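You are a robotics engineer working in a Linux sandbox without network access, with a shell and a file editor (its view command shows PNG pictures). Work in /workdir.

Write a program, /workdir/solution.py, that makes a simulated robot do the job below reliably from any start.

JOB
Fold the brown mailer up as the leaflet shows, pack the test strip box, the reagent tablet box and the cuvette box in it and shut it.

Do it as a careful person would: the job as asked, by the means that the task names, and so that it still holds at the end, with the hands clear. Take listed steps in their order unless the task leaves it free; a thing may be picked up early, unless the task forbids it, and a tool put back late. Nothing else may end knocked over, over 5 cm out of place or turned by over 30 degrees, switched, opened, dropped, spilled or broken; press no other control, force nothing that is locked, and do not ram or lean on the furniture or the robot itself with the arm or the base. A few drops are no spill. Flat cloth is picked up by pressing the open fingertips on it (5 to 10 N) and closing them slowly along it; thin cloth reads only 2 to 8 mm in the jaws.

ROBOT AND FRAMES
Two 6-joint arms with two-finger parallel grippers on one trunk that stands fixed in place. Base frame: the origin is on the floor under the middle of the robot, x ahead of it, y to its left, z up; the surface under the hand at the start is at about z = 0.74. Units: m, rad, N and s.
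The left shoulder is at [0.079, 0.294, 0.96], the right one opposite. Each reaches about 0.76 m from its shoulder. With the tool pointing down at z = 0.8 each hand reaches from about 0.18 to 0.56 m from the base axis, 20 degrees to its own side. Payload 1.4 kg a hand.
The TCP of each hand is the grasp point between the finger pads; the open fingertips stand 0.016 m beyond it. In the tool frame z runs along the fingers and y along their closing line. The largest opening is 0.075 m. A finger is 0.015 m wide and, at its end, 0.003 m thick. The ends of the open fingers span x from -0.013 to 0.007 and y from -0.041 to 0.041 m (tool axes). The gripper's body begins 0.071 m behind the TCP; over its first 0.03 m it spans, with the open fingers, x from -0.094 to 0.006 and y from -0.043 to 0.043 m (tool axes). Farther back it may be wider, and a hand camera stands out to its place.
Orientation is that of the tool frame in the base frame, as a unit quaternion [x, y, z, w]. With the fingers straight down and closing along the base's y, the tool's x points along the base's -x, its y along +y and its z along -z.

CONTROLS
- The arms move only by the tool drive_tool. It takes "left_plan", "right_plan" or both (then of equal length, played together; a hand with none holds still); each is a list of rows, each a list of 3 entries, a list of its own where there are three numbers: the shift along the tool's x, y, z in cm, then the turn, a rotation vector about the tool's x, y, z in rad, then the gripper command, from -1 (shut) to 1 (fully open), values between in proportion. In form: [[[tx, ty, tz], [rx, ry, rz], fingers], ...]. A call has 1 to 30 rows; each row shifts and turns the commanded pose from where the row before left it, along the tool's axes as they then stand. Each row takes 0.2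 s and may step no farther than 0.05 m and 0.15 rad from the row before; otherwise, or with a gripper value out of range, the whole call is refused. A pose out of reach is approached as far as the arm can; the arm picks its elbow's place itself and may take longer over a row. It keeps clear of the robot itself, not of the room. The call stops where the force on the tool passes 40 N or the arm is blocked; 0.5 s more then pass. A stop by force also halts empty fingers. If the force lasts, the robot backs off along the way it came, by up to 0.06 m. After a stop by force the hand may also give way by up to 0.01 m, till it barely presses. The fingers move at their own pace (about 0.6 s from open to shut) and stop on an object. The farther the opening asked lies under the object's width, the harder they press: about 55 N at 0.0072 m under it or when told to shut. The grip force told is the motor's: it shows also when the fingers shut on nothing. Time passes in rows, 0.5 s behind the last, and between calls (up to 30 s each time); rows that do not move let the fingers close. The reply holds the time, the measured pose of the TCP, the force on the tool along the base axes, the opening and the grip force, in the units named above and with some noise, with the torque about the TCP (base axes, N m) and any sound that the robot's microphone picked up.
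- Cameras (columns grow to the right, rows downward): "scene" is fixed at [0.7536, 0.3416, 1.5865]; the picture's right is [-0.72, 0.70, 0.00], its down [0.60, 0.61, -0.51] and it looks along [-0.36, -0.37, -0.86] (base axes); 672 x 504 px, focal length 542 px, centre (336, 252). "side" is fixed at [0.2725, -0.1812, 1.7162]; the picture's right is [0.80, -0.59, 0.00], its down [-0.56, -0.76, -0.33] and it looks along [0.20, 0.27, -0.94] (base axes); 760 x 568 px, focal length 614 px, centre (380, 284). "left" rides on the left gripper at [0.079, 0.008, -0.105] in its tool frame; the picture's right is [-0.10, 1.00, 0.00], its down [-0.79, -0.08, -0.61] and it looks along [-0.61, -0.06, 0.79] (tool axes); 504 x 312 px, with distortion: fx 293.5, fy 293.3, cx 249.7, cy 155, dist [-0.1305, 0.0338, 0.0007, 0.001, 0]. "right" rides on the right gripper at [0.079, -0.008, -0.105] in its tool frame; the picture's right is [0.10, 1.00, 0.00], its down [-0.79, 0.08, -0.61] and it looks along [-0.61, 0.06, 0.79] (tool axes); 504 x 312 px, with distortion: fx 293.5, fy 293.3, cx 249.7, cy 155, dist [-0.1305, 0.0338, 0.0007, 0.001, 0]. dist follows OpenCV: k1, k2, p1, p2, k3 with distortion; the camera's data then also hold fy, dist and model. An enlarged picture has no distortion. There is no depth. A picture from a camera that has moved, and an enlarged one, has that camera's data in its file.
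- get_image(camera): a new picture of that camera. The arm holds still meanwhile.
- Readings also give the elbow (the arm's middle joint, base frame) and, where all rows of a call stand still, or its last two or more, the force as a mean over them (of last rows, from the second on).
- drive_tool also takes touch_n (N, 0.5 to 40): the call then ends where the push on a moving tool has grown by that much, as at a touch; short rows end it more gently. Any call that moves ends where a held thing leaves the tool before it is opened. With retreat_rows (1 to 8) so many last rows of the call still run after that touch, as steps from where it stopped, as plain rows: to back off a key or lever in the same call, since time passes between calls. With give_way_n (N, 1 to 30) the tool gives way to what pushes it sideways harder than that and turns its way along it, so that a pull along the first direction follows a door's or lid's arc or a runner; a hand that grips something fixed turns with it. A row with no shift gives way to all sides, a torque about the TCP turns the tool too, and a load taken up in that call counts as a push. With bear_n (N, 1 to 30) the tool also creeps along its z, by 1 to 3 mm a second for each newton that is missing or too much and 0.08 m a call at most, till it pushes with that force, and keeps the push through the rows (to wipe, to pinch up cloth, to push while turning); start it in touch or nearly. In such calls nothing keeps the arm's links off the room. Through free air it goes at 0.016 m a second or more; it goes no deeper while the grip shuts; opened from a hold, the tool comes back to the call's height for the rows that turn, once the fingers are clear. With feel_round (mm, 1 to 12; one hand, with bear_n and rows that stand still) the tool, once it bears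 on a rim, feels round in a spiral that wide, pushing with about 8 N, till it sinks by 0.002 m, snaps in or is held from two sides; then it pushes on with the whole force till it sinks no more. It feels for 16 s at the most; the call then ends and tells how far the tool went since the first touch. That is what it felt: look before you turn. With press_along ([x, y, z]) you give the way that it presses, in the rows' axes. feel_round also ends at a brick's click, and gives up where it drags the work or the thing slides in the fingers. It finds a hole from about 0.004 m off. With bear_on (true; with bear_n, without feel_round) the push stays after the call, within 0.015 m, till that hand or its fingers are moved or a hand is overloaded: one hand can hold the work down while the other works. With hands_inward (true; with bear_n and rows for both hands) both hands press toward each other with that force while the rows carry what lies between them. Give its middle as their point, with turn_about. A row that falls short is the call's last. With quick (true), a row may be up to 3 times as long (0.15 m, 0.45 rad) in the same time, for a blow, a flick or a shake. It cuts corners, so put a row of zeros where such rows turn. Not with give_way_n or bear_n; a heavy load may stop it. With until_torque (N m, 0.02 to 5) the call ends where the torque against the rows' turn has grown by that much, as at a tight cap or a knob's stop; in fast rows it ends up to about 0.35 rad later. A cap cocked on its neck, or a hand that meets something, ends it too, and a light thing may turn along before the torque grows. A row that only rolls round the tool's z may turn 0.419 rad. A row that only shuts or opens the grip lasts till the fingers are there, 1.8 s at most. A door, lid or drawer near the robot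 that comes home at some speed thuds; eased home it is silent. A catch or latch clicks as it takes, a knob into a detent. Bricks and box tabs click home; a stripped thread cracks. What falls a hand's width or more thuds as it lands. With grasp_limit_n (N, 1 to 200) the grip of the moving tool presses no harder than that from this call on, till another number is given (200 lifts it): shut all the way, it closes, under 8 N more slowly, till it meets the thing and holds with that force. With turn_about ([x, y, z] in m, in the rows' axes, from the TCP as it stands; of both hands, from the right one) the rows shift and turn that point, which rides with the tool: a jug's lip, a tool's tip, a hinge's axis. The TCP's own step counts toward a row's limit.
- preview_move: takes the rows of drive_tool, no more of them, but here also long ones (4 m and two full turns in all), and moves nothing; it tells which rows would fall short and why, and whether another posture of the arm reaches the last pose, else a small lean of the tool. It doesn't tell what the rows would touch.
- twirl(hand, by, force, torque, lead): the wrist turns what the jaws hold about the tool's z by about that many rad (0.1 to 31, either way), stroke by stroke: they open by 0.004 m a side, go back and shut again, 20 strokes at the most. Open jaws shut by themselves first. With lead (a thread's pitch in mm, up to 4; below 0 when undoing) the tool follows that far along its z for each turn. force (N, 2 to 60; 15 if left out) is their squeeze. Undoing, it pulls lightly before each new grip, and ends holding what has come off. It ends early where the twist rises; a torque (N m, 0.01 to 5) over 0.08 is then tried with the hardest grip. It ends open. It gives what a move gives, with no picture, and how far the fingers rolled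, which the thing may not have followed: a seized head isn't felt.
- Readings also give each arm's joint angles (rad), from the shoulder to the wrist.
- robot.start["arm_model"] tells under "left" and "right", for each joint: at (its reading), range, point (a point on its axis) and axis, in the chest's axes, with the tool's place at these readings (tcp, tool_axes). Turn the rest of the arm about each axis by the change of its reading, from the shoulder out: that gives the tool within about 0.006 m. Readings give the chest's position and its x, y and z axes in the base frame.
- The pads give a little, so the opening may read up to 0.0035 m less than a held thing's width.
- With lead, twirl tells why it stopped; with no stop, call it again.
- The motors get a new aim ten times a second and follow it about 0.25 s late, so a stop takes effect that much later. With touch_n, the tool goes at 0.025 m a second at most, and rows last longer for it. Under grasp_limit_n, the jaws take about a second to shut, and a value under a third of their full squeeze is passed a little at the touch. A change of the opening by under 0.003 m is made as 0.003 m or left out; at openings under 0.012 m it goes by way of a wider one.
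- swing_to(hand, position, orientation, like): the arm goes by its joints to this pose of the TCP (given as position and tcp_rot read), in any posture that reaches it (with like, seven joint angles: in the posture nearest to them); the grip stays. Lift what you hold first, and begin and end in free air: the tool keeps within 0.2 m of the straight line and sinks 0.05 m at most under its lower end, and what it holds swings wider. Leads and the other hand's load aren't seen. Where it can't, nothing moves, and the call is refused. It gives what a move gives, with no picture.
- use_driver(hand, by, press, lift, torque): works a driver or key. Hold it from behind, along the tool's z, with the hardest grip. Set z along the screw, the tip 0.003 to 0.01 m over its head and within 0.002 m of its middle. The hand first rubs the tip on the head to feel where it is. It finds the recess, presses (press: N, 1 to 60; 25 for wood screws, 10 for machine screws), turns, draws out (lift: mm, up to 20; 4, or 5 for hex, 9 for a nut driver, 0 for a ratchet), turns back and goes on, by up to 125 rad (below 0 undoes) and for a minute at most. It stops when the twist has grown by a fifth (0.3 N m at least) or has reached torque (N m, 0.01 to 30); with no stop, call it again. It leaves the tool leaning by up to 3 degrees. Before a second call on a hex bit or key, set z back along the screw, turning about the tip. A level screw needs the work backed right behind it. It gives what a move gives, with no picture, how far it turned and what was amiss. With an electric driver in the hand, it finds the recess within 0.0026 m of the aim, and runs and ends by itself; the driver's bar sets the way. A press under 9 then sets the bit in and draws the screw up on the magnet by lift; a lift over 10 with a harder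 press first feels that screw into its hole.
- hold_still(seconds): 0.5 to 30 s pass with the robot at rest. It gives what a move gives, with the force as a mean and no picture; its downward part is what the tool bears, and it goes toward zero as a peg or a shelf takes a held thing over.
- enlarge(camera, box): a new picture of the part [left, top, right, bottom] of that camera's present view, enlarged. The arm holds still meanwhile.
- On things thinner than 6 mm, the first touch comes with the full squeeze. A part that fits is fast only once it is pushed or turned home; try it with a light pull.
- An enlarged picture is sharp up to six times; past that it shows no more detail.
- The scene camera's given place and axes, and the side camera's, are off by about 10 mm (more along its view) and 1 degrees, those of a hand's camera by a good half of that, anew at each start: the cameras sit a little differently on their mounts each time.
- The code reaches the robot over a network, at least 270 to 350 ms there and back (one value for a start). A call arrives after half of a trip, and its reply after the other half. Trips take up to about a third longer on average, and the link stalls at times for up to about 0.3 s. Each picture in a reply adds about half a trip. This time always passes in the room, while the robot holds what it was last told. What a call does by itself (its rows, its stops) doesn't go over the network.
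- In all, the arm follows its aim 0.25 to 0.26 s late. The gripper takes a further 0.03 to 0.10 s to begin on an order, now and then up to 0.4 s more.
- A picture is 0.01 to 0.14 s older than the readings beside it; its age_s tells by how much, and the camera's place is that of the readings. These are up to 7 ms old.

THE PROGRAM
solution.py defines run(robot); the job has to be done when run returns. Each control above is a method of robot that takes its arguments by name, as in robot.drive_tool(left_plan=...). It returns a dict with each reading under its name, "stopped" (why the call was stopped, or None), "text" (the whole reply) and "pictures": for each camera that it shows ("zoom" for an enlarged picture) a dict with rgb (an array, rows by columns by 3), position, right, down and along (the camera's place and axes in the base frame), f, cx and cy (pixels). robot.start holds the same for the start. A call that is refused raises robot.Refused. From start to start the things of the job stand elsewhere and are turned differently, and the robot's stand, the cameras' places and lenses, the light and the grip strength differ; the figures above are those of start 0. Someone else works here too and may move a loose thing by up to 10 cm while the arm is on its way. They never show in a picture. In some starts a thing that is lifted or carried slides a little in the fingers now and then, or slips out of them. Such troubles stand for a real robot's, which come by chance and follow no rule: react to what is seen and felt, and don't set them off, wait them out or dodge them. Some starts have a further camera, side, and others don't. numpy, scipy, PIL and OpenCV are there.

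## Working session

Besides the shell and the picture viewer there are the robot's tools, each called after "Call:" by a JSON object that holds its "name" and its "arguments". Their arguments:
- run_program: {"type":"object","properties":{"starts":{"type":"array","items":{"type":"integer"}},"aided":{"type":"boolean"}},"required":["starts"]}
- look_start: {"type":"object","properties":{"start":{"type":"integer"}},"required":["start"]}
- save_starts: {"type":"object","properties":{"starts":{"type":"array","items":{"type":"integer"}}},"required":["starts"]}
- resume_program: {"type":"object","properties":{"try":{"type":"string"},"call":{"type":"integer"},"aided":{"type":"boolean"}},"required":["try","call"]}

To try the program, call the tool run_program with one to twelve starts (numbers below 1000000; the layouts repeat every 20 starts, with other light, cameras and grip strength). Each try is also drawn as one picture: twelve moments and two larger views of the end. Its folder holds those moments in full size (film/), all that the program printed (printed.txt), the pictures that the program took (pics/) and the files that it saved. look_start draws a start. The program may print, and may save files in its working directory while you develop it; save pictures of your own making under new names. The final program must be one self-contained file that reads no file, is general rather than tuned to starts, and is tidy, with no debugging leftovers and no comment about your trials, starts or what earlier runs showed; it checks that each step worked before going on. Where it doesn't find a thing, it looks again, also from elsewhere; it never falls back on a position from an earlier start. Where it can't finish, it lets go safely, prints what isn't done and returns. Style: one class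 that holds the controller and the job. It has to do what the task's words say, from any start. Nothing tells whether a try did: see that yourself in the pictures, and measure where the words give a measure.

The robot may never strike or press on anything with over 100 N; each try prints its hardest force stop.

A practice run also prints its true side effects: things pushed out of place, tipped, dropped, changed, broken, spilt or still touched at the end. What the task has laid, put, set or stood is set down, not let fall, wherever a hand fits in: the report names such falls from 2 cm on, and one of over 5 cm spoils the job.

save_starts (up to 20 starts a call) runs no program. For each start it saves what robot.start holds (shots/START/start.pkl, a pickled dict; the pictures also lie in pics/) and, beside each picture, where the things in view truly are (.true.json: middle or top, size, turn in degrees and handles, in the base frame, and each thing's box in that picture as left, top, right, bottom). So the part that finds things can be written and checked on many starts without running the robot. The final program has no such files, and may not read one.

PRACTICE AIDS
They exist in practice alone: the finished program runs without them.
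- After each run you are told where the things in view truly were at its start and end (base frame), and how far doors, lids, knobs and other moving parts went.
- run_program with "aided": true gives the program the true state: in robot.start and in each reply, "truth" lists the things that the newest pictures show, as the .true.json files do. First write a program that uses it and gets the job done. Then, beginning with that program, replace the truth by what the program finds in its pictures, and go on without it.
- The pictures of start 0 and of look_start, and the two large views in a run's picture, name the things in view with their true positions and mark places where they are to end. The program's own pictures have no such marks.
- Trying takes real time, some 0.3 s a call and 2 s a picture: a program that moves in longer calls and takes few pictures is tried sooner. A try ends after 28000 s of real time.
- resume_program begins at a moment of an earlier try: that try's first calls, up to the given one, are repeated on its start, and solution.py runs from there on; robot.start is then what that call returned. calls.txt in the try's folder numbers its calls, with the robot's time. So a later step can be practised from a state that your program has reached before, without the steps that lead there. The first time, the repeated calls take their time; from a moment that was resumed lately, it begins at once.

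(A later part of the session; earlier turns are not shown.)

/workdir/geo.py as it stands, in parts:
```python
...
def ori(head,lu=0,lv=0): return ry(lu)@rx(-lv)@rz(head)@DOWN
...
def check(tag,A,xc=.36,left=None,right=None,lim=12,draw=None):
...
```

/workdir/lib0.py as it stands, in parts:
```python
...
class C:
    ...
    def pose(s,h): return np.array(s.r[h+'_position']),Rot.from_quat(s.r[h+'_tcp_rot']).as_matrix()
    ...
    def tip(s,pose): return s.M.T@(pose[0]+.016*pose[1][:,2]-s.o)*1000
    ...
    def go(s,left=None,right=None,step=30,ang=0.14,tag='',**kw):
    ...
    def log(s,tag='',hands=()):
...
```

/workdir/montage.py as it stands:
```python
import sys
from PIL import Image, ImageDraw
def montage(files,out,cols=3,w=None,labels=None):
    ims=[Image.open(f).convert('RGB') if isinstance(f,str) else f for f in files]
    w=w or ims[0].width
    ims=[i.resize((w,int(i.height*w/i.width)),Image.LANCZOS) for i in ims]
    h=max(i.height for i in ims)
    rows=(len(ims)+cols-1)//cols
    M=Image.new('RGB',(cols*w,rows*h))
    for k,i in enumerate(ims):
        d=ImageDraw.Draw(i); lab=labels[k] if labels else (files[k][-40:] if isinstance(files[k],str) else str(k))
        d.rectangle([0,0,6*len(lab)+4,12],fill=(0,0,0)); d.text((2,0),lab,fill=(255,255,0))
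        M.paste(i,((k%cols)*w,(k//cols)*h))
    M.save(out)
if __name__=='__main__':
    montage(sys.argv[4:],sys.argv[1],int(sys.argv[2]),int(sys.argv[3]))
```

View /workdir/v/s.png

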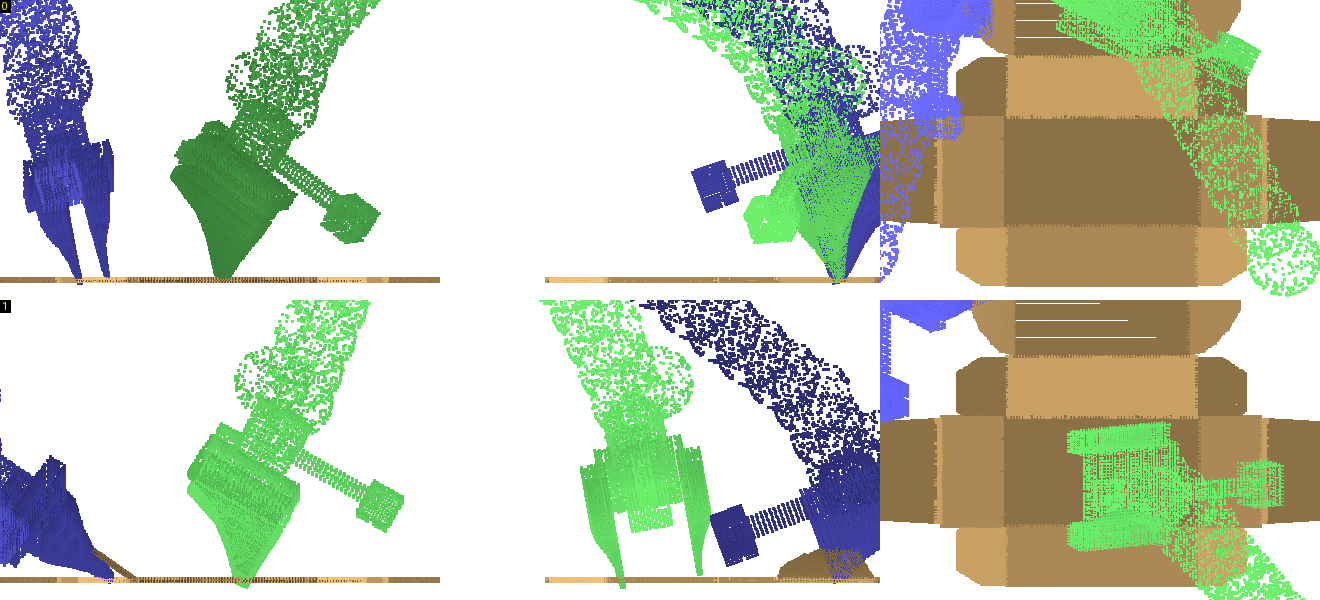

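```bash
cd /workdir && cat lib0.py
```

```text
import numpy as np, pickle, cv2, time
from scipy.spatial.transform import Rotation as Rot
np.set_printoptions(precision=1,suppress=True,linewidth=200)
LOG=open('log.txt','w');T0=time.time()
def print(*a): LOG.write(' '.join(map(str,a))+'\n'); LOG.flush()
DOWN=np.diag([-1.,1,-1])
def rz(a): return Rot.from_euler('z',a,degrees=True).as_matrix()
def ry(a): return Rot.from_euler('y',a,degrees=True).as_matrix()
def rx(a): return Rot.from_euler('x',a,degrees=True).as_matrix()
def ori(head,lu=0,lv=0):
    "head: direction of finger triangle; wrist leans toward +u / +v by lu / lv"
    return ry(lu)@rx(-lv)@rz(head)@DOWN
H=('left','right')
SH={'front wall':'F','back wall':'B','left front ear':'lfe','right front ear':'rfe','left back ear':'lbe','right back ear':'rbe','left outer wall':'lo','right outer wall':'ro','left wall top':'lt','right wall top':'rt','left inner wall':'li','right inner wall':'ri','lid':'lid','left lid wing':'lw','right lid wing':'rw'}
class C:
    def __init__(s,robot):
        s.robot=robot; s.r=robot.start; s.cams=dict(robot.start['pictures'])
        s.cmd={h:s.pose(h) for h in H}; s.grip={h:s.r[h+'_finger_gap']/.0375-1 for h in H}
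        s.frame()
    def frame(s):
        for t in s.r.get('truth',[]):
            if t['name']=='brown mailer':
                s.o=np.array([*t['centre'][:2],.74]); s.th=t['yaw']+90; s.M=rz(s.th)
    def pose(s,h): return np.array(s.r[h+'_position']),Rot.from_quat(s.r[h+'_tcp_rot']).as_matrix()
    def W(s,tip,R):
        R=s.M@R; return s.o+s.M@np.array(tip)/1000-.016*R[:,2],R
    def tip(s,pose): return s.M.T@(pose[0]+.016*pose[1][:,2]-s.o)*1000
    def rows(s,h,way,step,ang):
        p,R=s.cmd[h]; out=[]
        for t in way:
            q,Q=s.W(t[0],t[1])
            if len(t)>2: s.grip[h]=t[2]
            a=p+.016*R[:,2]; b=q+.016*Q[:,2]; w=Rot.from_matrix(R.T@Q).as_rotvec(); R0=R
            n=max(1,int(np.ceil(np.linalg.norm(b-a)*1000/step-1e-6)),int(np.ceil(np.linalg.norm(w)/ang)))
            for k in range(1,n+1):
                Rn=R0@Rot.from_rotvec(w*k/n).as_matrix(); pn=a+(b-a)*k/n-.016*Rn[:,2]
                out.append([(R.T@(pn-p)*100).tolist(),(w/n).tolist(),float(s.grip[h])]); p,R=pn,Rn
        s.cmd[h]=(p,R); return out
    def go(s,left=None,right=None,step=30,ang=0.14,tag='',**kw):
        old=dict(s.cmd)
        plans={h:s.rows(h,t if isinstance(t,list) else [t],step,ang) for h,t in zip(H,(left,right)) if t is not None}
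        n=max(map(len,plans.values()))
        for h in plans: plans[h]+=[[[0,0,0],[0,0,0],float(s.grip[h])]]*(n-len(plans[h]))
        for k in range(0,n,30):
            s.r=s.robot.drive_tool(**{h+'_plan':plans[h][k:k+30] for h in plans},**kw)
            if s.r['stopped']: break
        if tag or (s.r['stopped'] and 'touch_n' not in kw) or 'reach' in s.r['text'] or 'sound' in s.r['text']: s.log(tag,plans)
        if 'reach' in s.r['text']:
            for h in plans: s.cmd[h]=s.pose(h)
        elif s.r['stopped'] or 'bear_n' in kw:
            for h in plans:
                a,b=old[h][0],s.cmd[h][0]; d=b-a; q=s.pose(h)[0]
                if 'touch_n' in kw and d@d>0: s.cmd[h]=(a+d*((q-a)@d)/(d@d),s.cmd[h][1])
                else: s.cmd[h]=s.pose(h)
        return s.r
    def log(s,tag='',hands=()):
        o=f"{tag} t{s.r['time']}"
        for h in hands:
            o+=f" | {h[0]} {s.tip(s.pose(h))} e{s.tip(s.pose(h))-s.tip(s.cmd[h])} F{s.M.T@s.r[h+'_wrist_force']} g{s.r[h+'_finger_gap']*1000:.1f}"
        ex=[l for l in s.r['text'].split('\n') if not (l.startswith(('left_','right_','time','chest','stops so')) or 'joints allow' in l)]
        print(o,*[e[:110] for e in ex])
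        st=s.state()
        if st!=getattr(s,'last',''): print('      ',st)
        s.last=st
    def state(s):
        o=''
        for t in sorted(s.r.get('truth',[]),key=lambda t:t['name']):
            if t['name']=='brown mailer': o+=f"M{s.M.T@(np.array(t['centre'])-s.o)*1000} {t['yaw']+90-s.th:.0f} tilt{t['tilt']} "
            elif 'now' in t and abs(t['now'])>.5: o+=f"{SH.get(t['name'][13:],t['name'][13:])}={t['now']:.0f} "
        return o
    def px(s,cam,P):
        c=CAMS.get(cam) or s.cams[cam]; d=np.array(P)-c['position']; z=d@c['along']
        return np.array([c['f']*(d@c['right'])/z+c['cx'],c['f']*(d@c['down'])/z+c['cy']]),c['f']/z
    def zoom(s,cam,P=(0,0,30),size=300):
        if cam not in s.cams: s.cams[cam]=s.robot.get_image(camera=cam)['pictures'][cam]
        q,k=s.px(cam,s.o+s.M@np.array(P)/1000); w=size*k/2000; ww,hh={'scene':(672,504),'side':(760,568)}[cam]
        r=s.robot.enlarge(camera=cam,box=[int(max(0,q[0]-w*4/3)),int(max(0,q[1]-w)),int(min(ww,q[0]+w*4/3)),int(min(hh,q[1]+w))])
        s.r['truth']=r.get('truth',[]); print('   zoom',s.state())
    def pic(s,cam):
        r=s.robot.get_image(camera=cam); s.r['truth']=r.get('truth',[]); print('   pic',cam,s.state())
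    def ang(s,n):
        for t in s.r.get('truth',[]):
            if SH.get(t['name'][13:])==n: return t['now']
    def touch(s,h,uv,R,n=3,z0=20):
        s.go(**{h:([*uv,z0],R)}); s.go(**{h:([*uv,-25],R)},step=4,touch_n=n)
        return s.tip(s.pose(h))[2]
    def hold(s,h,uv,R,n=15,z0=14):
        s.go(**{h:([*uv,z0],R)}); s.go(**{h:([*uv,-25],R)},step=4,touch_n=4)
        d=(s.cmd[h][1].T@[0,0,-1.]).tolist()
        s.r=s.robot.drive_tool(**{h+'_plan':[[[0,0,0],[0,0,0],float(s.grip[h])]]*6},bear_n=n,bear_on=True,press_along=d)
        s.cmd[h]=s.pose(h); s.log('hold',[h])
def cs(a): return np.cos(np.radians(a)),np.sin(np.radians(a))
CAMS={}
```

```bash
cd /workdir && cat geo.py && cat t.py && ls runs && cat solution.py | tail -60
```

```text
"offline geometry: IK, hand clouds, panels. M frame mm."
import numpy as np, pickle, cv2
from scipy.spatial.transform import Rotation as Rot
from scipy.spatial import cKDTree, ConvexHull
from PIL import Image
np.set_printoptions(precision=1,suppress=True,linewidth=200)
DOWN=np.diag([-1.,1,-1])
def rz(a): return Rot.from_euler('z',a,degrees=True).as_matrix()
def ry(a): return Rot.from_euler('y',a,degrees=True).as_matrix()
def rx(a): return Rot.from_euler('x',a,degrees=True).as_matrix()
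def ori(head,lu=0,lv=0): return ry(lu)@rx(-lv)@rz(head)@DOWN
def cs(a): return np.cos(np.radians(a)),np.sin(np.radians(a))
AM=pickle.load(open('/workdir/shots/0/start.pkl','rb'))['arm_model']; CH=np.array([0,0,.96])
JI=[0,1,3,4,5,6]
def fk(h,q):
    m=AM[h]; R=np.eye(3); t=np.zeros(3); pts=[]; axs=[]
    for k,j in enumerate(JI):
        p=np.array(m['point'][j]); a=np.array(m['axis'][j]); a/=np.linalg.norm(a)
        pts.append(R@p+t+CH); axs.append(R@a)
        Q=Rot.from_rotvec(a*(q[k]-m['at'][j])).as_matrix(); t=t+R@(p-Q@p); R=R@Q
    return R@m['tcp']+t+CH,R@np.array(m['tool_axes']).T,np.array(pts),np.array(axs)
def ik(h,p,R,q=None):
    m=AM[h]; q=np.array([m['at'][j] for j in JI]) if q is None else q.copy()
    for i in range(60):
        P,Q,pts,axs=fk(h,q); e=np.r_[p-P,.2*Rot.from_matrix(R@Q.T).as_rotvec()]
        if np.linalg.norm(e)<1e-5: break
        J=np.r_[np.cross(axs,P-pts).T,.2*axs.T]; d=np.linalg.solve(J.T@J+1e-5*np.eye(6),J.T@e); q+=d*min(1,.4/np.abs(d).max())
    rg=np.array([m['range'][j] for j in JI]); mar=np.minimum(q-rg[:,0],rg[:,1]-q); mar[2]=min(mar[2],2.72-q[2] if False else mar[2])
    return q,np.linalg.norm(e),np.degrees(mar),pts
def hull(P,d=3.):
    P=np.array(P,float); out=[]
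    for s in ConvexHull(P).simplices:
        a,b,c=P[s]; n=int(max(np.linalg.norm(b-a),np.linalg.norm(c-a),np.linalg.norm(c-b))/d)+1
        i,j=np.meshgrid(range(n+1),range(n+1)); m=i+j<=n
        out.append(a+np.outer(i[m]/n,b-a)+np.outer(j[m]/n,c-a))
    o=np.concatenate(out); _,k=np.unique(np.round(o/(d*.7)),axis=0,return_index=True); return np.r_[o[k],P]
def box(x,y,z,d=5.): return hull([(a,b,c) for a in x for b in y for c in z],d)
SL=[(16,-6,3),(-9,-31,5.5),(-27,-53,12),(-42,-94,19),(-55,-94,22)]
FING=np.concatenate([hull([(x,y,z) for z,x0,t in SL[i:i+2] for x in (6,x0) for y in (0,t)],2.5) for i in range(4)]+[box((-94,6),(0,22),(-55,-71))])
def cyl(c,r,z): return hull([(c+r*np.cos(a),r*np.sin(a),k) for a in np.arange(0,6.28,.5) for k in z],6.)
BODY=np.concatenate([box((-94,6),(-43,43),(-71,-88)),box((-94,-70),(-14,14),(-88,-108)),cyl(-44,29,(-88,-150)),box((-15,80),(-8,8),(-112,-126)),box((68,100),(-20,20),(-100,-133))])
def ball(c,r,n=300):
    v=np.random.RandomState(0).randn(n,3); return c+r*v/np.linalg.norm(v,axis=1)[:,None]
def hand(tip,R,w):
    "cloud in M frame; tip = middle between the fingertips"
    L=np.r_[FING+[0,w/2,0],FING*[1,-1,1]-[0,w/2,0],BODY]
    return (L-[0,0,16])@R.T+tip
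def armcloud(h,tip,R,xc,yc=0,th=0):
    M=rz(th); o=np.array([xc,yc,.74]); q,e,mar,pts=ik(h,o+M@(np.array(tip)-16*R[:,2])/1000,M@R)
    P=(pts-o)@M*1000; c=[ball(P[4],36),ball(P[3],40),ball(2*P[5]/2+(P[5]-P[4])*0,30),ball(P[4]+(P[4]-P[5])*[0,0,0],36)]
    j=np.array(tip)+R@[-44,0,-183]; c+=[ball(j,38),ball((j+P[3])/2,38)]
    c+=[ball(P[3]+(P[2]-P[3])*t,36) for t in (.15,.3,.45,.6,.8,1)]
    return np.concatenate(c),q,e,mar
# panels: name:(parent, pivot, axis, outline)
def mir(P): return [(u,-v) for u,v in P]
def sym(P): return P+mir(P)[::-1]
PAN={'base':(None,None,None,sym([(-54,98),(54,98)])),
'F':('base',(-54,0),(0,1),sym([(-54,95),(-114.5,95)])),'B':('base',(54,0),(0,-1),sym([(54,95),(115,95)])),
'lid':('B',(115,0),(0,-1),sym([(115,87),(220,87)])),'flap':('lid',(220,0),(0,-1),sym([(220,82),(252,82),(263,79),(271,71),(274,60)]))}
for s,k in (('l',1),('r',-1)):
    f=(lambda P:P) if k>0 else mir
    PAN[s+'fe']=('F',(0,95*k),(k,0),f([(-57,95),(-57,140),(-61,144),(-98,144),(-113,120),(-113,95)]))
    PAN[s+'be']=('B',(0,95*k),(k,0),f([(57,95),(57,140),(61,144),(98,144),(113,120),(113,95)]))
    PAN[s+'o']=('base',(0,98.3*k),(k,0),f([(-55,98.3),(-55,159.4),(55,159.4),(55,98.3)]))
    PAN[s+'t']=(s+'o',(0,159.4*k),(k,0),f([(-51.5,159.4),(-51.5,166),(51.5,166),(51.5,159.4)]))
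    PAN[s+'i']=(s+'t',(0,166*k),(k,0),f([(-51.5,166),(-48,224.5),(48,224.5),(51.5,166)]))
    PAN[s+'w']=('lid',(0,87*k),(k,0),f([(117,87),(120,102),(128,114),(142,127),(162,138.5),(195,138.5),(212,87)]))
def frames(A):
    F={}
    def g(n):
        if n not in F:
            par,pv,ax,_=PAN[n]
            if par is None: F[n]=(np.eye(3),np.zeros(3))
            else:
                R,t=g(par); Q=Rot.from_rotvec(np.radians(A.get(n,0))*np.array([*ax,0.])).as_matrix(); p=np.array([*pv,1.5])
                F[n]=(R@Q,t+R@(p-Q@p))
        return F[n]
    for n in PAN: g(n)
    return F
PC={n:hull([(u,v,z) for u,v in PAN[n][3] for z in (0,3)],3.) for n in PAN}
PE={n:ConvexHull([(u,v,z) for u,v in PAN[n][3] for z in (0,3)]).equations for n in PAN}
def check(tag,A,xc=.36,left=None,right=None,lim=12,draw=None):
    F=frames(A); o=f'{tag:10s}'; cl={}
    for h,t in (('left',left),('right',right)):
        if t is None: continue
        H=hand(np.array(t[0],float),t[1],t[2]); a,q,e,mar=armcloud(h,t[0],t[1],xc); C=np.r_[H,a]; cl[h]=C
        o+=f' | {h[0]}'+(' UNREACH %.0f'%(e*1000) if e>1e-3 else '')+''.join(f' J{i+1}m={m:.0f}' for i,m in enumerate(mar) if m<12)+(f' elbow{np.degrees(q[2]):.0f}' if q[2]<.6 else '')
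        near=np.linalg.norm(C-t[0],axis=1)>t[2]/2+25
        if C[near,2].min()<lim: o+=f' table={C[near,2].min():.0f}'
        b=C[(C[:,2]>60)&(C[:,2]<170)]
        if len(b) and b[:,0].min()+xc*1000<165: o+=f' benchx={b[:,0].min()+xc*1000:.0f}'
        for n in PAN:
            R,tt=F[n]; L=(C-tt)@R; d=(L@PE[n][:,:3].T+PE[n][:,3]).max(1); k=d.argmin()
            if d[k]<lim:
                dd=cKDTree(PC[n]).query(L[d<lim])[0].min() if d[k]>1 else d[k]
                if dd<lim: o+=f' {n}={dd:.0f}'+('' if k<2*len(FING) else 'B' if k<len(H) else 'A')
    if len(cl)==2: o+=f' | hh={cKDTree(cl["left"]).query(cl["right"],distance_upper_bound=60)[0].min():.0f}'
    print(o)
    if draw is not None:
        pts=[(PC[n]@F[n][0].T+F[n][1],np.array([200,160,100])*(.7+.3*(i%3)/2)) for i,n in enumerate(PAN)]+[(c,np.array([90,90,230]) if h=='left' else np.array([90,200,90])) for h,c in cl.items()]
        P=np.concatenate([p for p,_ in pts]); K=np.concatenate([np.tile(c,(len(p),1)) for p,c in pts]); ims=[]
        for V,cy in ((np.array([[0,-1,0],[0,0,-1],[1,0,0]]),280),(np.array([[1,0,0],[0,0,-1],[0,1,0]]),280),(np.array([[0,-1,0],[-1,0,0],[0,0,-1]]),170)):
            Q=P@V.T; i=np.argsort(-Q[:,2]); im=np.full((300,440,3),255,np.uint8); sh=np.clip(1-Q[i,2]/500,.5,1.2)[:,None]
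            for dx in (0,1,2):
                for dy in (0,1,2):
                    x=(Q[i,0]+220+dx).astype(int); y=(Q[i,1]+cy+dy).astype(int); m=(x>=0)&(x<440)&(y>=0)&(y<300); im[y[m],x[m]]=np.clip(K[i][m]*sh[m],0,255)
            ims.append(im)
        draw.append(Image.fromarray(np.concatenate(ims,1)))
def fin(p,R,w,d):
    "mid tip pose such that the finger lying toward direction d has its pad tip at p"
    y=R[:,1]*np.sign(R[:,1]@np.array(d,float)); return (np.array(p,float)-y*w/2,R,w)
from geo import *
from montage import montage
D=[]
for xc in (.30,.36,.40):
    print(xc)
    RL=ori(0,-20,15); RR=ori(60,-20,-30)
    check('wing0',{},xc,fin([178,140,0],RL,25,[0,1,0]),([178,0,3],RR,0),draw=D if xc==.36 else None)
    check('wing60',{'lw':60},xc,fin([178,112,45],RL,25,[0,1,0]),([178,0,3],RR,0))
    RL=ori(0,-20,55); RR=ori(90,-10,-30)
    check('under',{'lw':35},xc,([178,110,3],RL,0),([0,-20,3],RR,75),draw=D if xc==.36 else None)
    RL=ori(-45,0,60)
    check('under2',{'lw':35,'B':30},xc,([150,70,50],RL,0),([0,-20,3],RR,75))
montage(D,'v/s.png',1)
002_start0
003_start0
004_start0
005_start0
006_start0
007_start0
008_start0
009_start0
010_start0
011_start2
        elif s.r['stopped'] or 'bear_n' in kw:
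            for h in plans:
                a,b=old[h][0],s.cmd[h][0]; d=b-a; q=s.pose(h)[0]
                if 'touch_n' in kw and d@d>0: s.cmd[h]=(a+d*((q-a)@d)/(d@d),s.cmd[h][1])
                else: s.cmd[h]=s.pose(h)
        return s.r
    def log(s,tag='',hands=()):
        o=f"{tag} t{s.r['time']}"
        for h in hands:
            o+=f" | {h[0]} {s.tip(s.pose(h))} e{s.tip(s.pose(h))-s.tip(s.cmd[h])} F{s.M.T@s.r[h+'_wrist_force']} g{s.r[h+'_finger_gap']*1000:.1f}"
        ex=[l for l in s.r['text'].split('\n') if not (l.startswith(('left_','right_','time','chest','stops so')) or 'joints allow' in l)]
        print(o,*[e[:110] for e in ex])
        st=s.state()
        if st!=getattr(s,'last',''): print('      ',st)
        s.last=st
    def state(s):
        o=''
        for t in sorted(s.r.get('truth',[]),key=lambda t:t['name']):
            if t['name']=='brown mailer': o+=f"M{s.M.T@(np.array(t['centre'])-s.o)*1000} {t['yaw']+90-s.th:.0f} tilt{t['tilt']} "
            elif 'now' in t and abs(t['now'])>.5: o+=f"{SH.get(t['name'][13:],t['name'][13:])}={t['now']:.0f} "
        return o
    def px(s,cam,P):
        c=CAMS.get(cam) or s.cams[cam]; d=np.array(P)-c['position']; z=d@c['along']
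        return np.array([c['f']*(d@c['right'])/z+c['cx'],c['f']*(d@c['down'])/z+c['cy']]),c['f']/z
    def zoom(s,cam,P=(0,0,30),size=300):
        if cam not in s.cams: s.cams[cam]=s.robot.get_image(camera=cam)['pictures'][cam]
        q,k=s.px(cam,s.o+s.M@np.array(P)/1000); w=size*k/2000; ww,hh={'scene':(672,504),'side':(760,568)}[cam]
        r=s.robot.enlarge(camera=cam,box=[int(max(0,q[0]-w*4/3)),int(max(0,q[1]-w)),int(min(ww,q[0]+w*4/3)),int(min(hh,q[1]+w))])
        s.r['truth']=r.get('truth',[]); print('   zoom',s.state())
    def pic(s,cam):
        r=s.robot.get_image(camera=cam); s.r['truth']=r.get('truth',[]); print('   pic',cam,s.state())
    def ang(s,n):
        for t in s.r.get('truth',[]):
            if SH.get(t['name'][13:])==n: return t['now']
    def touch(s,h,uv,R,n=3,z0=20):
        s.go(**{h:([*uv,z0],R)}); s.go(**{h:([*uv,-25],R)},step=4,touch_n=n)
        return s.tip(s.pose(h))[2]
    def hold(s,h,uv,R,n=15,z0=14):
        s.go(**{h:([*uv,z0],R)}); s.go(**{h:([*uv,-25],R)},step=4,touch_n=4)
        d=(s.cmd[h][1].T@[0,0,-1.]).tolist()
        s.r=s.robot.drive_tool(**{h+'_plan':[[[0,0,0],[0,0,0],float(s.grip[h])]]*6},bear_n=n,bear_on=True,press_along=d)
        s.cmd[h]=s.pose(h); s.log('hold',[h])
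def cs(a): return np.cos(np.radians(a)),np.sin(np.radians(a))
CAMS={}
def run(robot):
    c=C(robot)
    RR=ori(90,0,-20)
    c.go(right=([20,-50,40],RR,1),left=([-100,150,100],ori(-90),-1))
    c.hold('right',[20,-50],RR,15)
    R=ori(-90,-20,20); V=85
    c.go(left=([-128,V,30],R)); c.go(left=([-128,V,-15],R),tag='down');c.go(left=([-103,V,-15],R),step=10,tag='in')
    c.pic('left');c.pic('scene')
    def P(a,r): return ([-54-r*cs(a)[0],V,r*cs(a)[1]],R)
    for a in (30,60,90,120,150):
        c.go(left=[P(b,50) for b in range(max(0,a-60),a+1,10)],step=12,tag='fold%d'%a)
        c.go(left=[P(b,50) for b in range(a-10,max(-11,a-61),-15)],step=15,tag='rel')
        c.r=robot.hold_still(seconds=1); c.log('still')
    c.zoom('scene',(0,0,30),300)
    c.r=robot.hold_still(seconds=10); c.log('still')
    print('real',time.time()-T0)
```

View /workdir/start0/pics/000_scene.png

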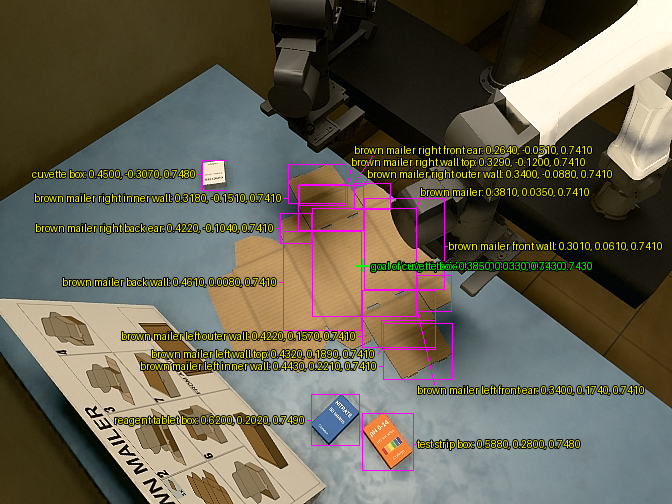

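```bash
cd /workdir && ls shots/16/pics && cat shots/16/pics/*scene*.true.json | head -c 5000; ls v; cat log.sh show.sh
```

```text
000_left.json
000_left.png
000_left.true.json
000_right.json
000_right.png
000_right.true.json
000_scene.json
000_scene.png
000_scene.true.json
000_side.json
000_side.png
000_side.true.json
{"time_s": 0.0, "things": [{"name": "brown mailer", "centre": [0.356, 0.009, 0.741], "size": [0.196, 0.108, 0.003], "yaw": -85.0, "tilt": 0, "foot_top_z": [0.74, 0.743], "box": [294, 238, 392, 317]}, {"name": "test strip box", "centre": [0.516, 0.378, 0.748], "size": [0.042, 0.07, 0.017], "yaw": 173.0, "tilt": 0, "foot_top_z": [0.74, 0.757], "box": [95, 352, 155, 402]}, {"name": "brown mailer inside", "top": [0.36, 0.01, 0.743], "size": [0.152, 0.081], "yaw": -85.0}, {"name": "reagent tablet box", "centre": [0.301, 0.296, 0.749], "size": [0.04, 0.066, 0.018], "yaw": -110.0, "tilt": 0, "foot_top_z": [0.74, 0.758], "box": [257, 370, 309, 420]}, {"name": "cuvette box", "centre": [0.278, -0.244, 0.748], "size": [0.044, 0.056, 0.017], "yaw": -64.0, "tilt": 0, "foot_top_z": [0.74, 0.757], "box": [451, 206, 458, 225]}, {"name": "brown mailer right outer wall", "centre": [0.367, -0.119, 0.741], "moves": "turns", "axis": [-1.0, -0.09, 0.0], "pivot": [0.365, -0.089, 0.741], "now": -0.0, "shut_open": [90.0, 0.0], "box": [342, 221, 391, 250]}, {"name": "brown mailer right front ear", "centre": [0.284, -0.117, 0.741], "handles": [[0.289, -0.134, 0.741]], "moves": "turns", "axis": [-1.0, -0.09, 0.0], "pivot": [0.279, -0.093, 0.741], "now": -0.0, "shut_open": [90.0, 0.0]}, {"name": "brown mailer right wall top", "centre": [0.371, -0.153, 0.741], "moves": "turns", "axis": [-1.0, -0.09, 0.0], "pivot": [0.37, -0.149, 0.741], "now": 0.0, "shut_open": [90.0, 0.0], "box": [356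, 220, 385, 229]}, {"name": "brown mailer left inner wall", "centre": [0.338, 0.204, 0.741], "handles": [[0.336, 0.227, 0.741]], "moves": "turns", "axis": [1.0, 0.09, 0.0], "pivot": [0.341, 0.175, 0.741], "now": 0.0, "shut_open": [90.0, 0.0], "box": [259, 325, 335, 371]}, {"name": "brown mailer right inner wall", "centre": [0.374, -0.186, 0.741], "handles": [[0.376, -0.208, 0.741]], "moves": "turns", "axis": [-1.0, -0.09, 0.0], "pivot": [0.371, -0.156, 0.741], "now": 0.0, "shut_open": [90.0, 0.0], "box": [358, 206, 384, 227]}, {"name": "brown mailer front wall", "centre": [0.272, 0.002, 0.741], "moves": "turns", "axis": [-0.09, 1.0, 0.0], "pivot": [0.302, 0.004, 0.741], "now": 0.0, "shut_open": [90.0, 0.0], "box": [355, 256, 402, 327]}, {"name": "brown mailer right back ear", "centre": [0.449, -0.102, 0.741], "handles": [[0.447, -0.12, 0.741]], "moves": "turns", "axis": [-1.0, -0.09, 0.0], "pivot": [0.449, -0.078, 0.741], "now": 0.0, "shut_open": [90.0, 0.0], "box": [314, 220, 349, 238]}, {"name": "brown mailer left wall top", "centre": [0.341, 0.171, 0.741], "moves": "turns", "axis": [1.0, 0.09, 0.0], "pivot": [0.341, 0.168, 0.741], "now": 0.0, "shut_open": [90.0, 0.0], "box": [276, 323, 336, 344]}, {"name": "brown mailer back wall", "centre": [0.44, 0.017, 0.741], "moves": "turns", "axis": [0.09, -1.0, 0.0], "pivot": [0.41, 0.014, 0.741], "now": -0.0, "shut_open": [90.0, 0.0], "box": [263, 231, 341, 298]}, {"name": "brown mailer left outer wall", "centre": [0.344, 0.138, 0.741], "moves": "turns", "axis": [1.0, 0.09, 0.0], "pivot": [0.347, 0.107, 0.741], "now": -0.0, "shut_open": [90.0, 0.0], "box": [275, 299, 354, 343]}, {"name": "brown mailer left back ear", "centre": [0.428, 0.135, 0.741], "handles": [[0.422, 0.153, 0.741]], "moves": "turns", "axis": [1.0, 0.09, 0.0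], "pivot": [0.432, 0.111, 0.741], "now": 0.0, "shut_open": [90.0, 0.0], "box": [258, 289, 293, 316]}]}g.png
leaf.png
m1.png
m2.png
rect.npy
rect.png
s.png
top.png
#!/bin/bash
d=${1:-$(ls -d runs/* | sort -V | tail -1)}; echo $d; cat $d/log.txt; cat $d/printed.txt
#!/bin/bash
# show.sh [cols] [width] [run]: montage of the pictures the last run took
d=${3:-$(ls -d runs/* | sort -V | tail -1)}
python3 montage.py v/s.png ${1:-3} ${2:-560} $(ls $d/pics/*.png | grep -v '/000_')
echo $d
```

View /workdir/v/top.png

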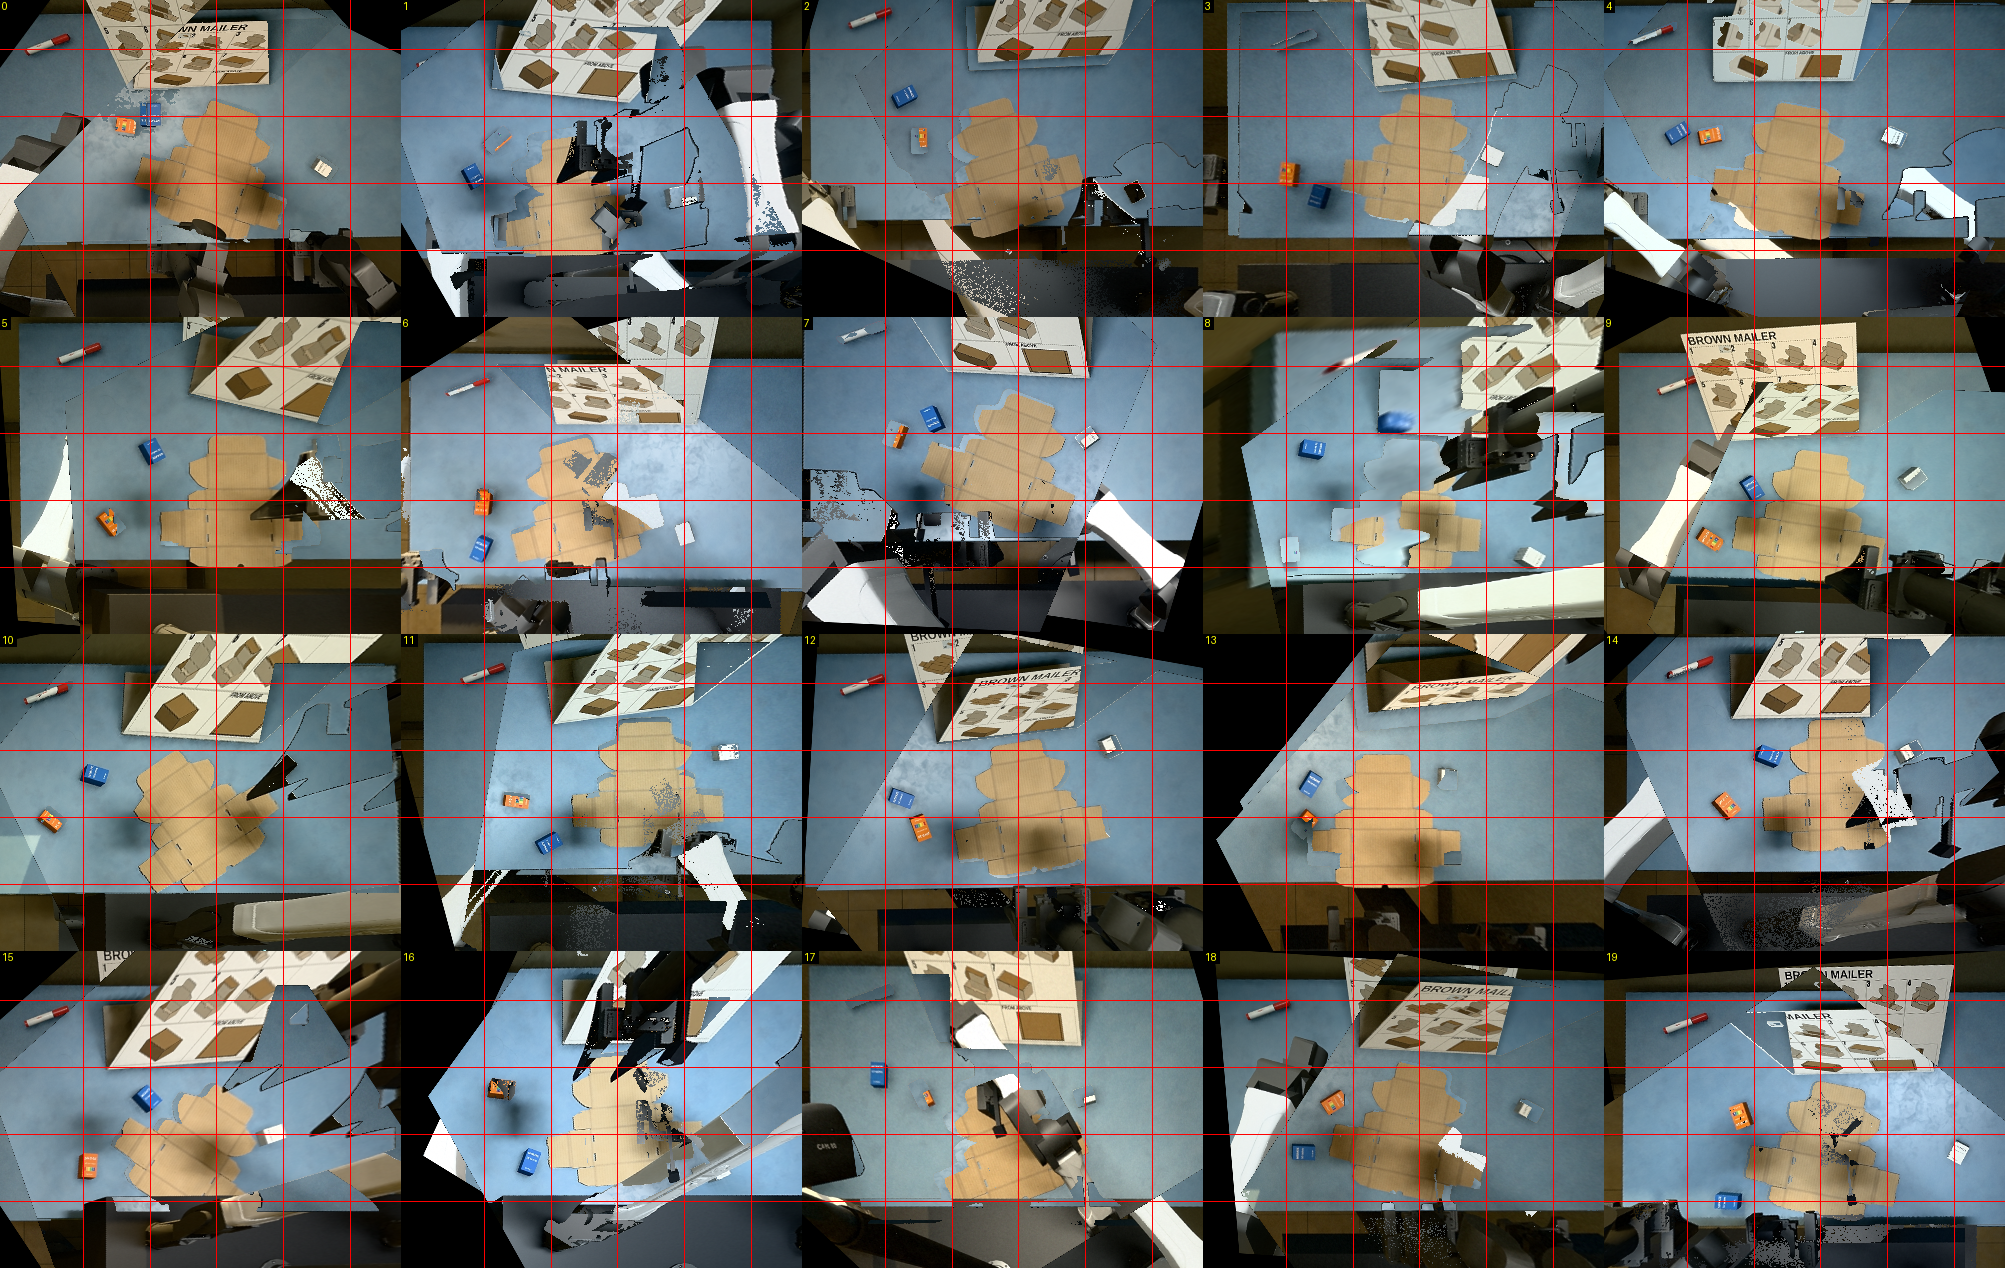

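```bash
cd /workdir && cat >> lib0.py <<'EOF'
def fin(p,R,w,d):
    "mid tip pose such that the finger lying toward direction d has its pad tip at p"
    y=R[:,1]*np.sign(R[:,1]@np.array(d,float)); return (np.array(p,float)-y*w/2,R,w/37.5-1)
def ftip(c,h,d):
    p=c.pose(h); y=c.M.T@p[1][:,1]; y=y*np.sign(y@np.array(d,float)); return c.tip(p)+y*c.r[h+'_finger_gap']*500
def feel(c,h,uv,R,w,d,z0=16):
    c.go(**{h:fin([*uv,z0],R,w,d)}); c.go(**{h:fin([*uv,-20],R,w,d)},step=4,touch_n=4)
    z=ftip(c,h,d)[2]+.11*4; c.log('feel z=%.1f'%z,[h]); return z
EOF
cat > t.py <<'EOF'
from geo import *
for xc in (.356,):
    RL=ori(-90,-15,0); RR=ori(0,10,0)
    check('f0',{},xc,fin([-116,30,0],RL,25,[-1,0,0]),([30,30,3],RR,75))
    check('f90',{'F':90},xc,fin([-56,30,45],RL,25,[-1,0,0]),([30,30,3],RR,75))
    RR=ori(60,10,-25)
    check('f0',{},xc,fin([-116,30,0],RL,25,[-1,0,0]),([30,30,3],RR,0))
    check('f120',{'F':120},xc,fin([-30,30,42],RL,25,[-1,0,0]),([30,30,3],RR,0))
    RR=ori(0,20,-25);RL=ori(-90,-15,15)
    check('f120',{'F':120},xc,fin([-30,30,42],RL,25,[-1,0,0]),([30,30,3],RR,0))
    RR=ori(90,25,0);RL=ori(-90,-15,0)
    check('f120',{'F':120},xc,fin([-30,30,42],RL,25,[-1,0,0]),([40,30,3],RR,0))
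    check('f150',{'F':150},xc,fin([-10,30,27],RL,25,[-1,0,0]),([40,30,3],RR,0))
EOF
python3 t.py
```

```text
f0         | l F=2 | r J4m=10 elbow31 base=-1 B=10 | hh=45
f90        | l F=0 | r J4m=10 elbow31 base=-1 B=10 | hh=0
f0         | l F=2 | r base=-1 | hh=inf
f120       | l F=-1 | r base=-1 | hh=5
f120       | l F=-1 | r table=7 base=-1 B=4 lid=10 | hh=0
f120       | l F=-1 | r UNREACH 49 J4m=-5 elbow21 base=-1 B=9 | hh=0
f150       | l F=-1 | r UNREACH 49 J4m=-5 elbow21 base=-1 B=9 | hh=0
```

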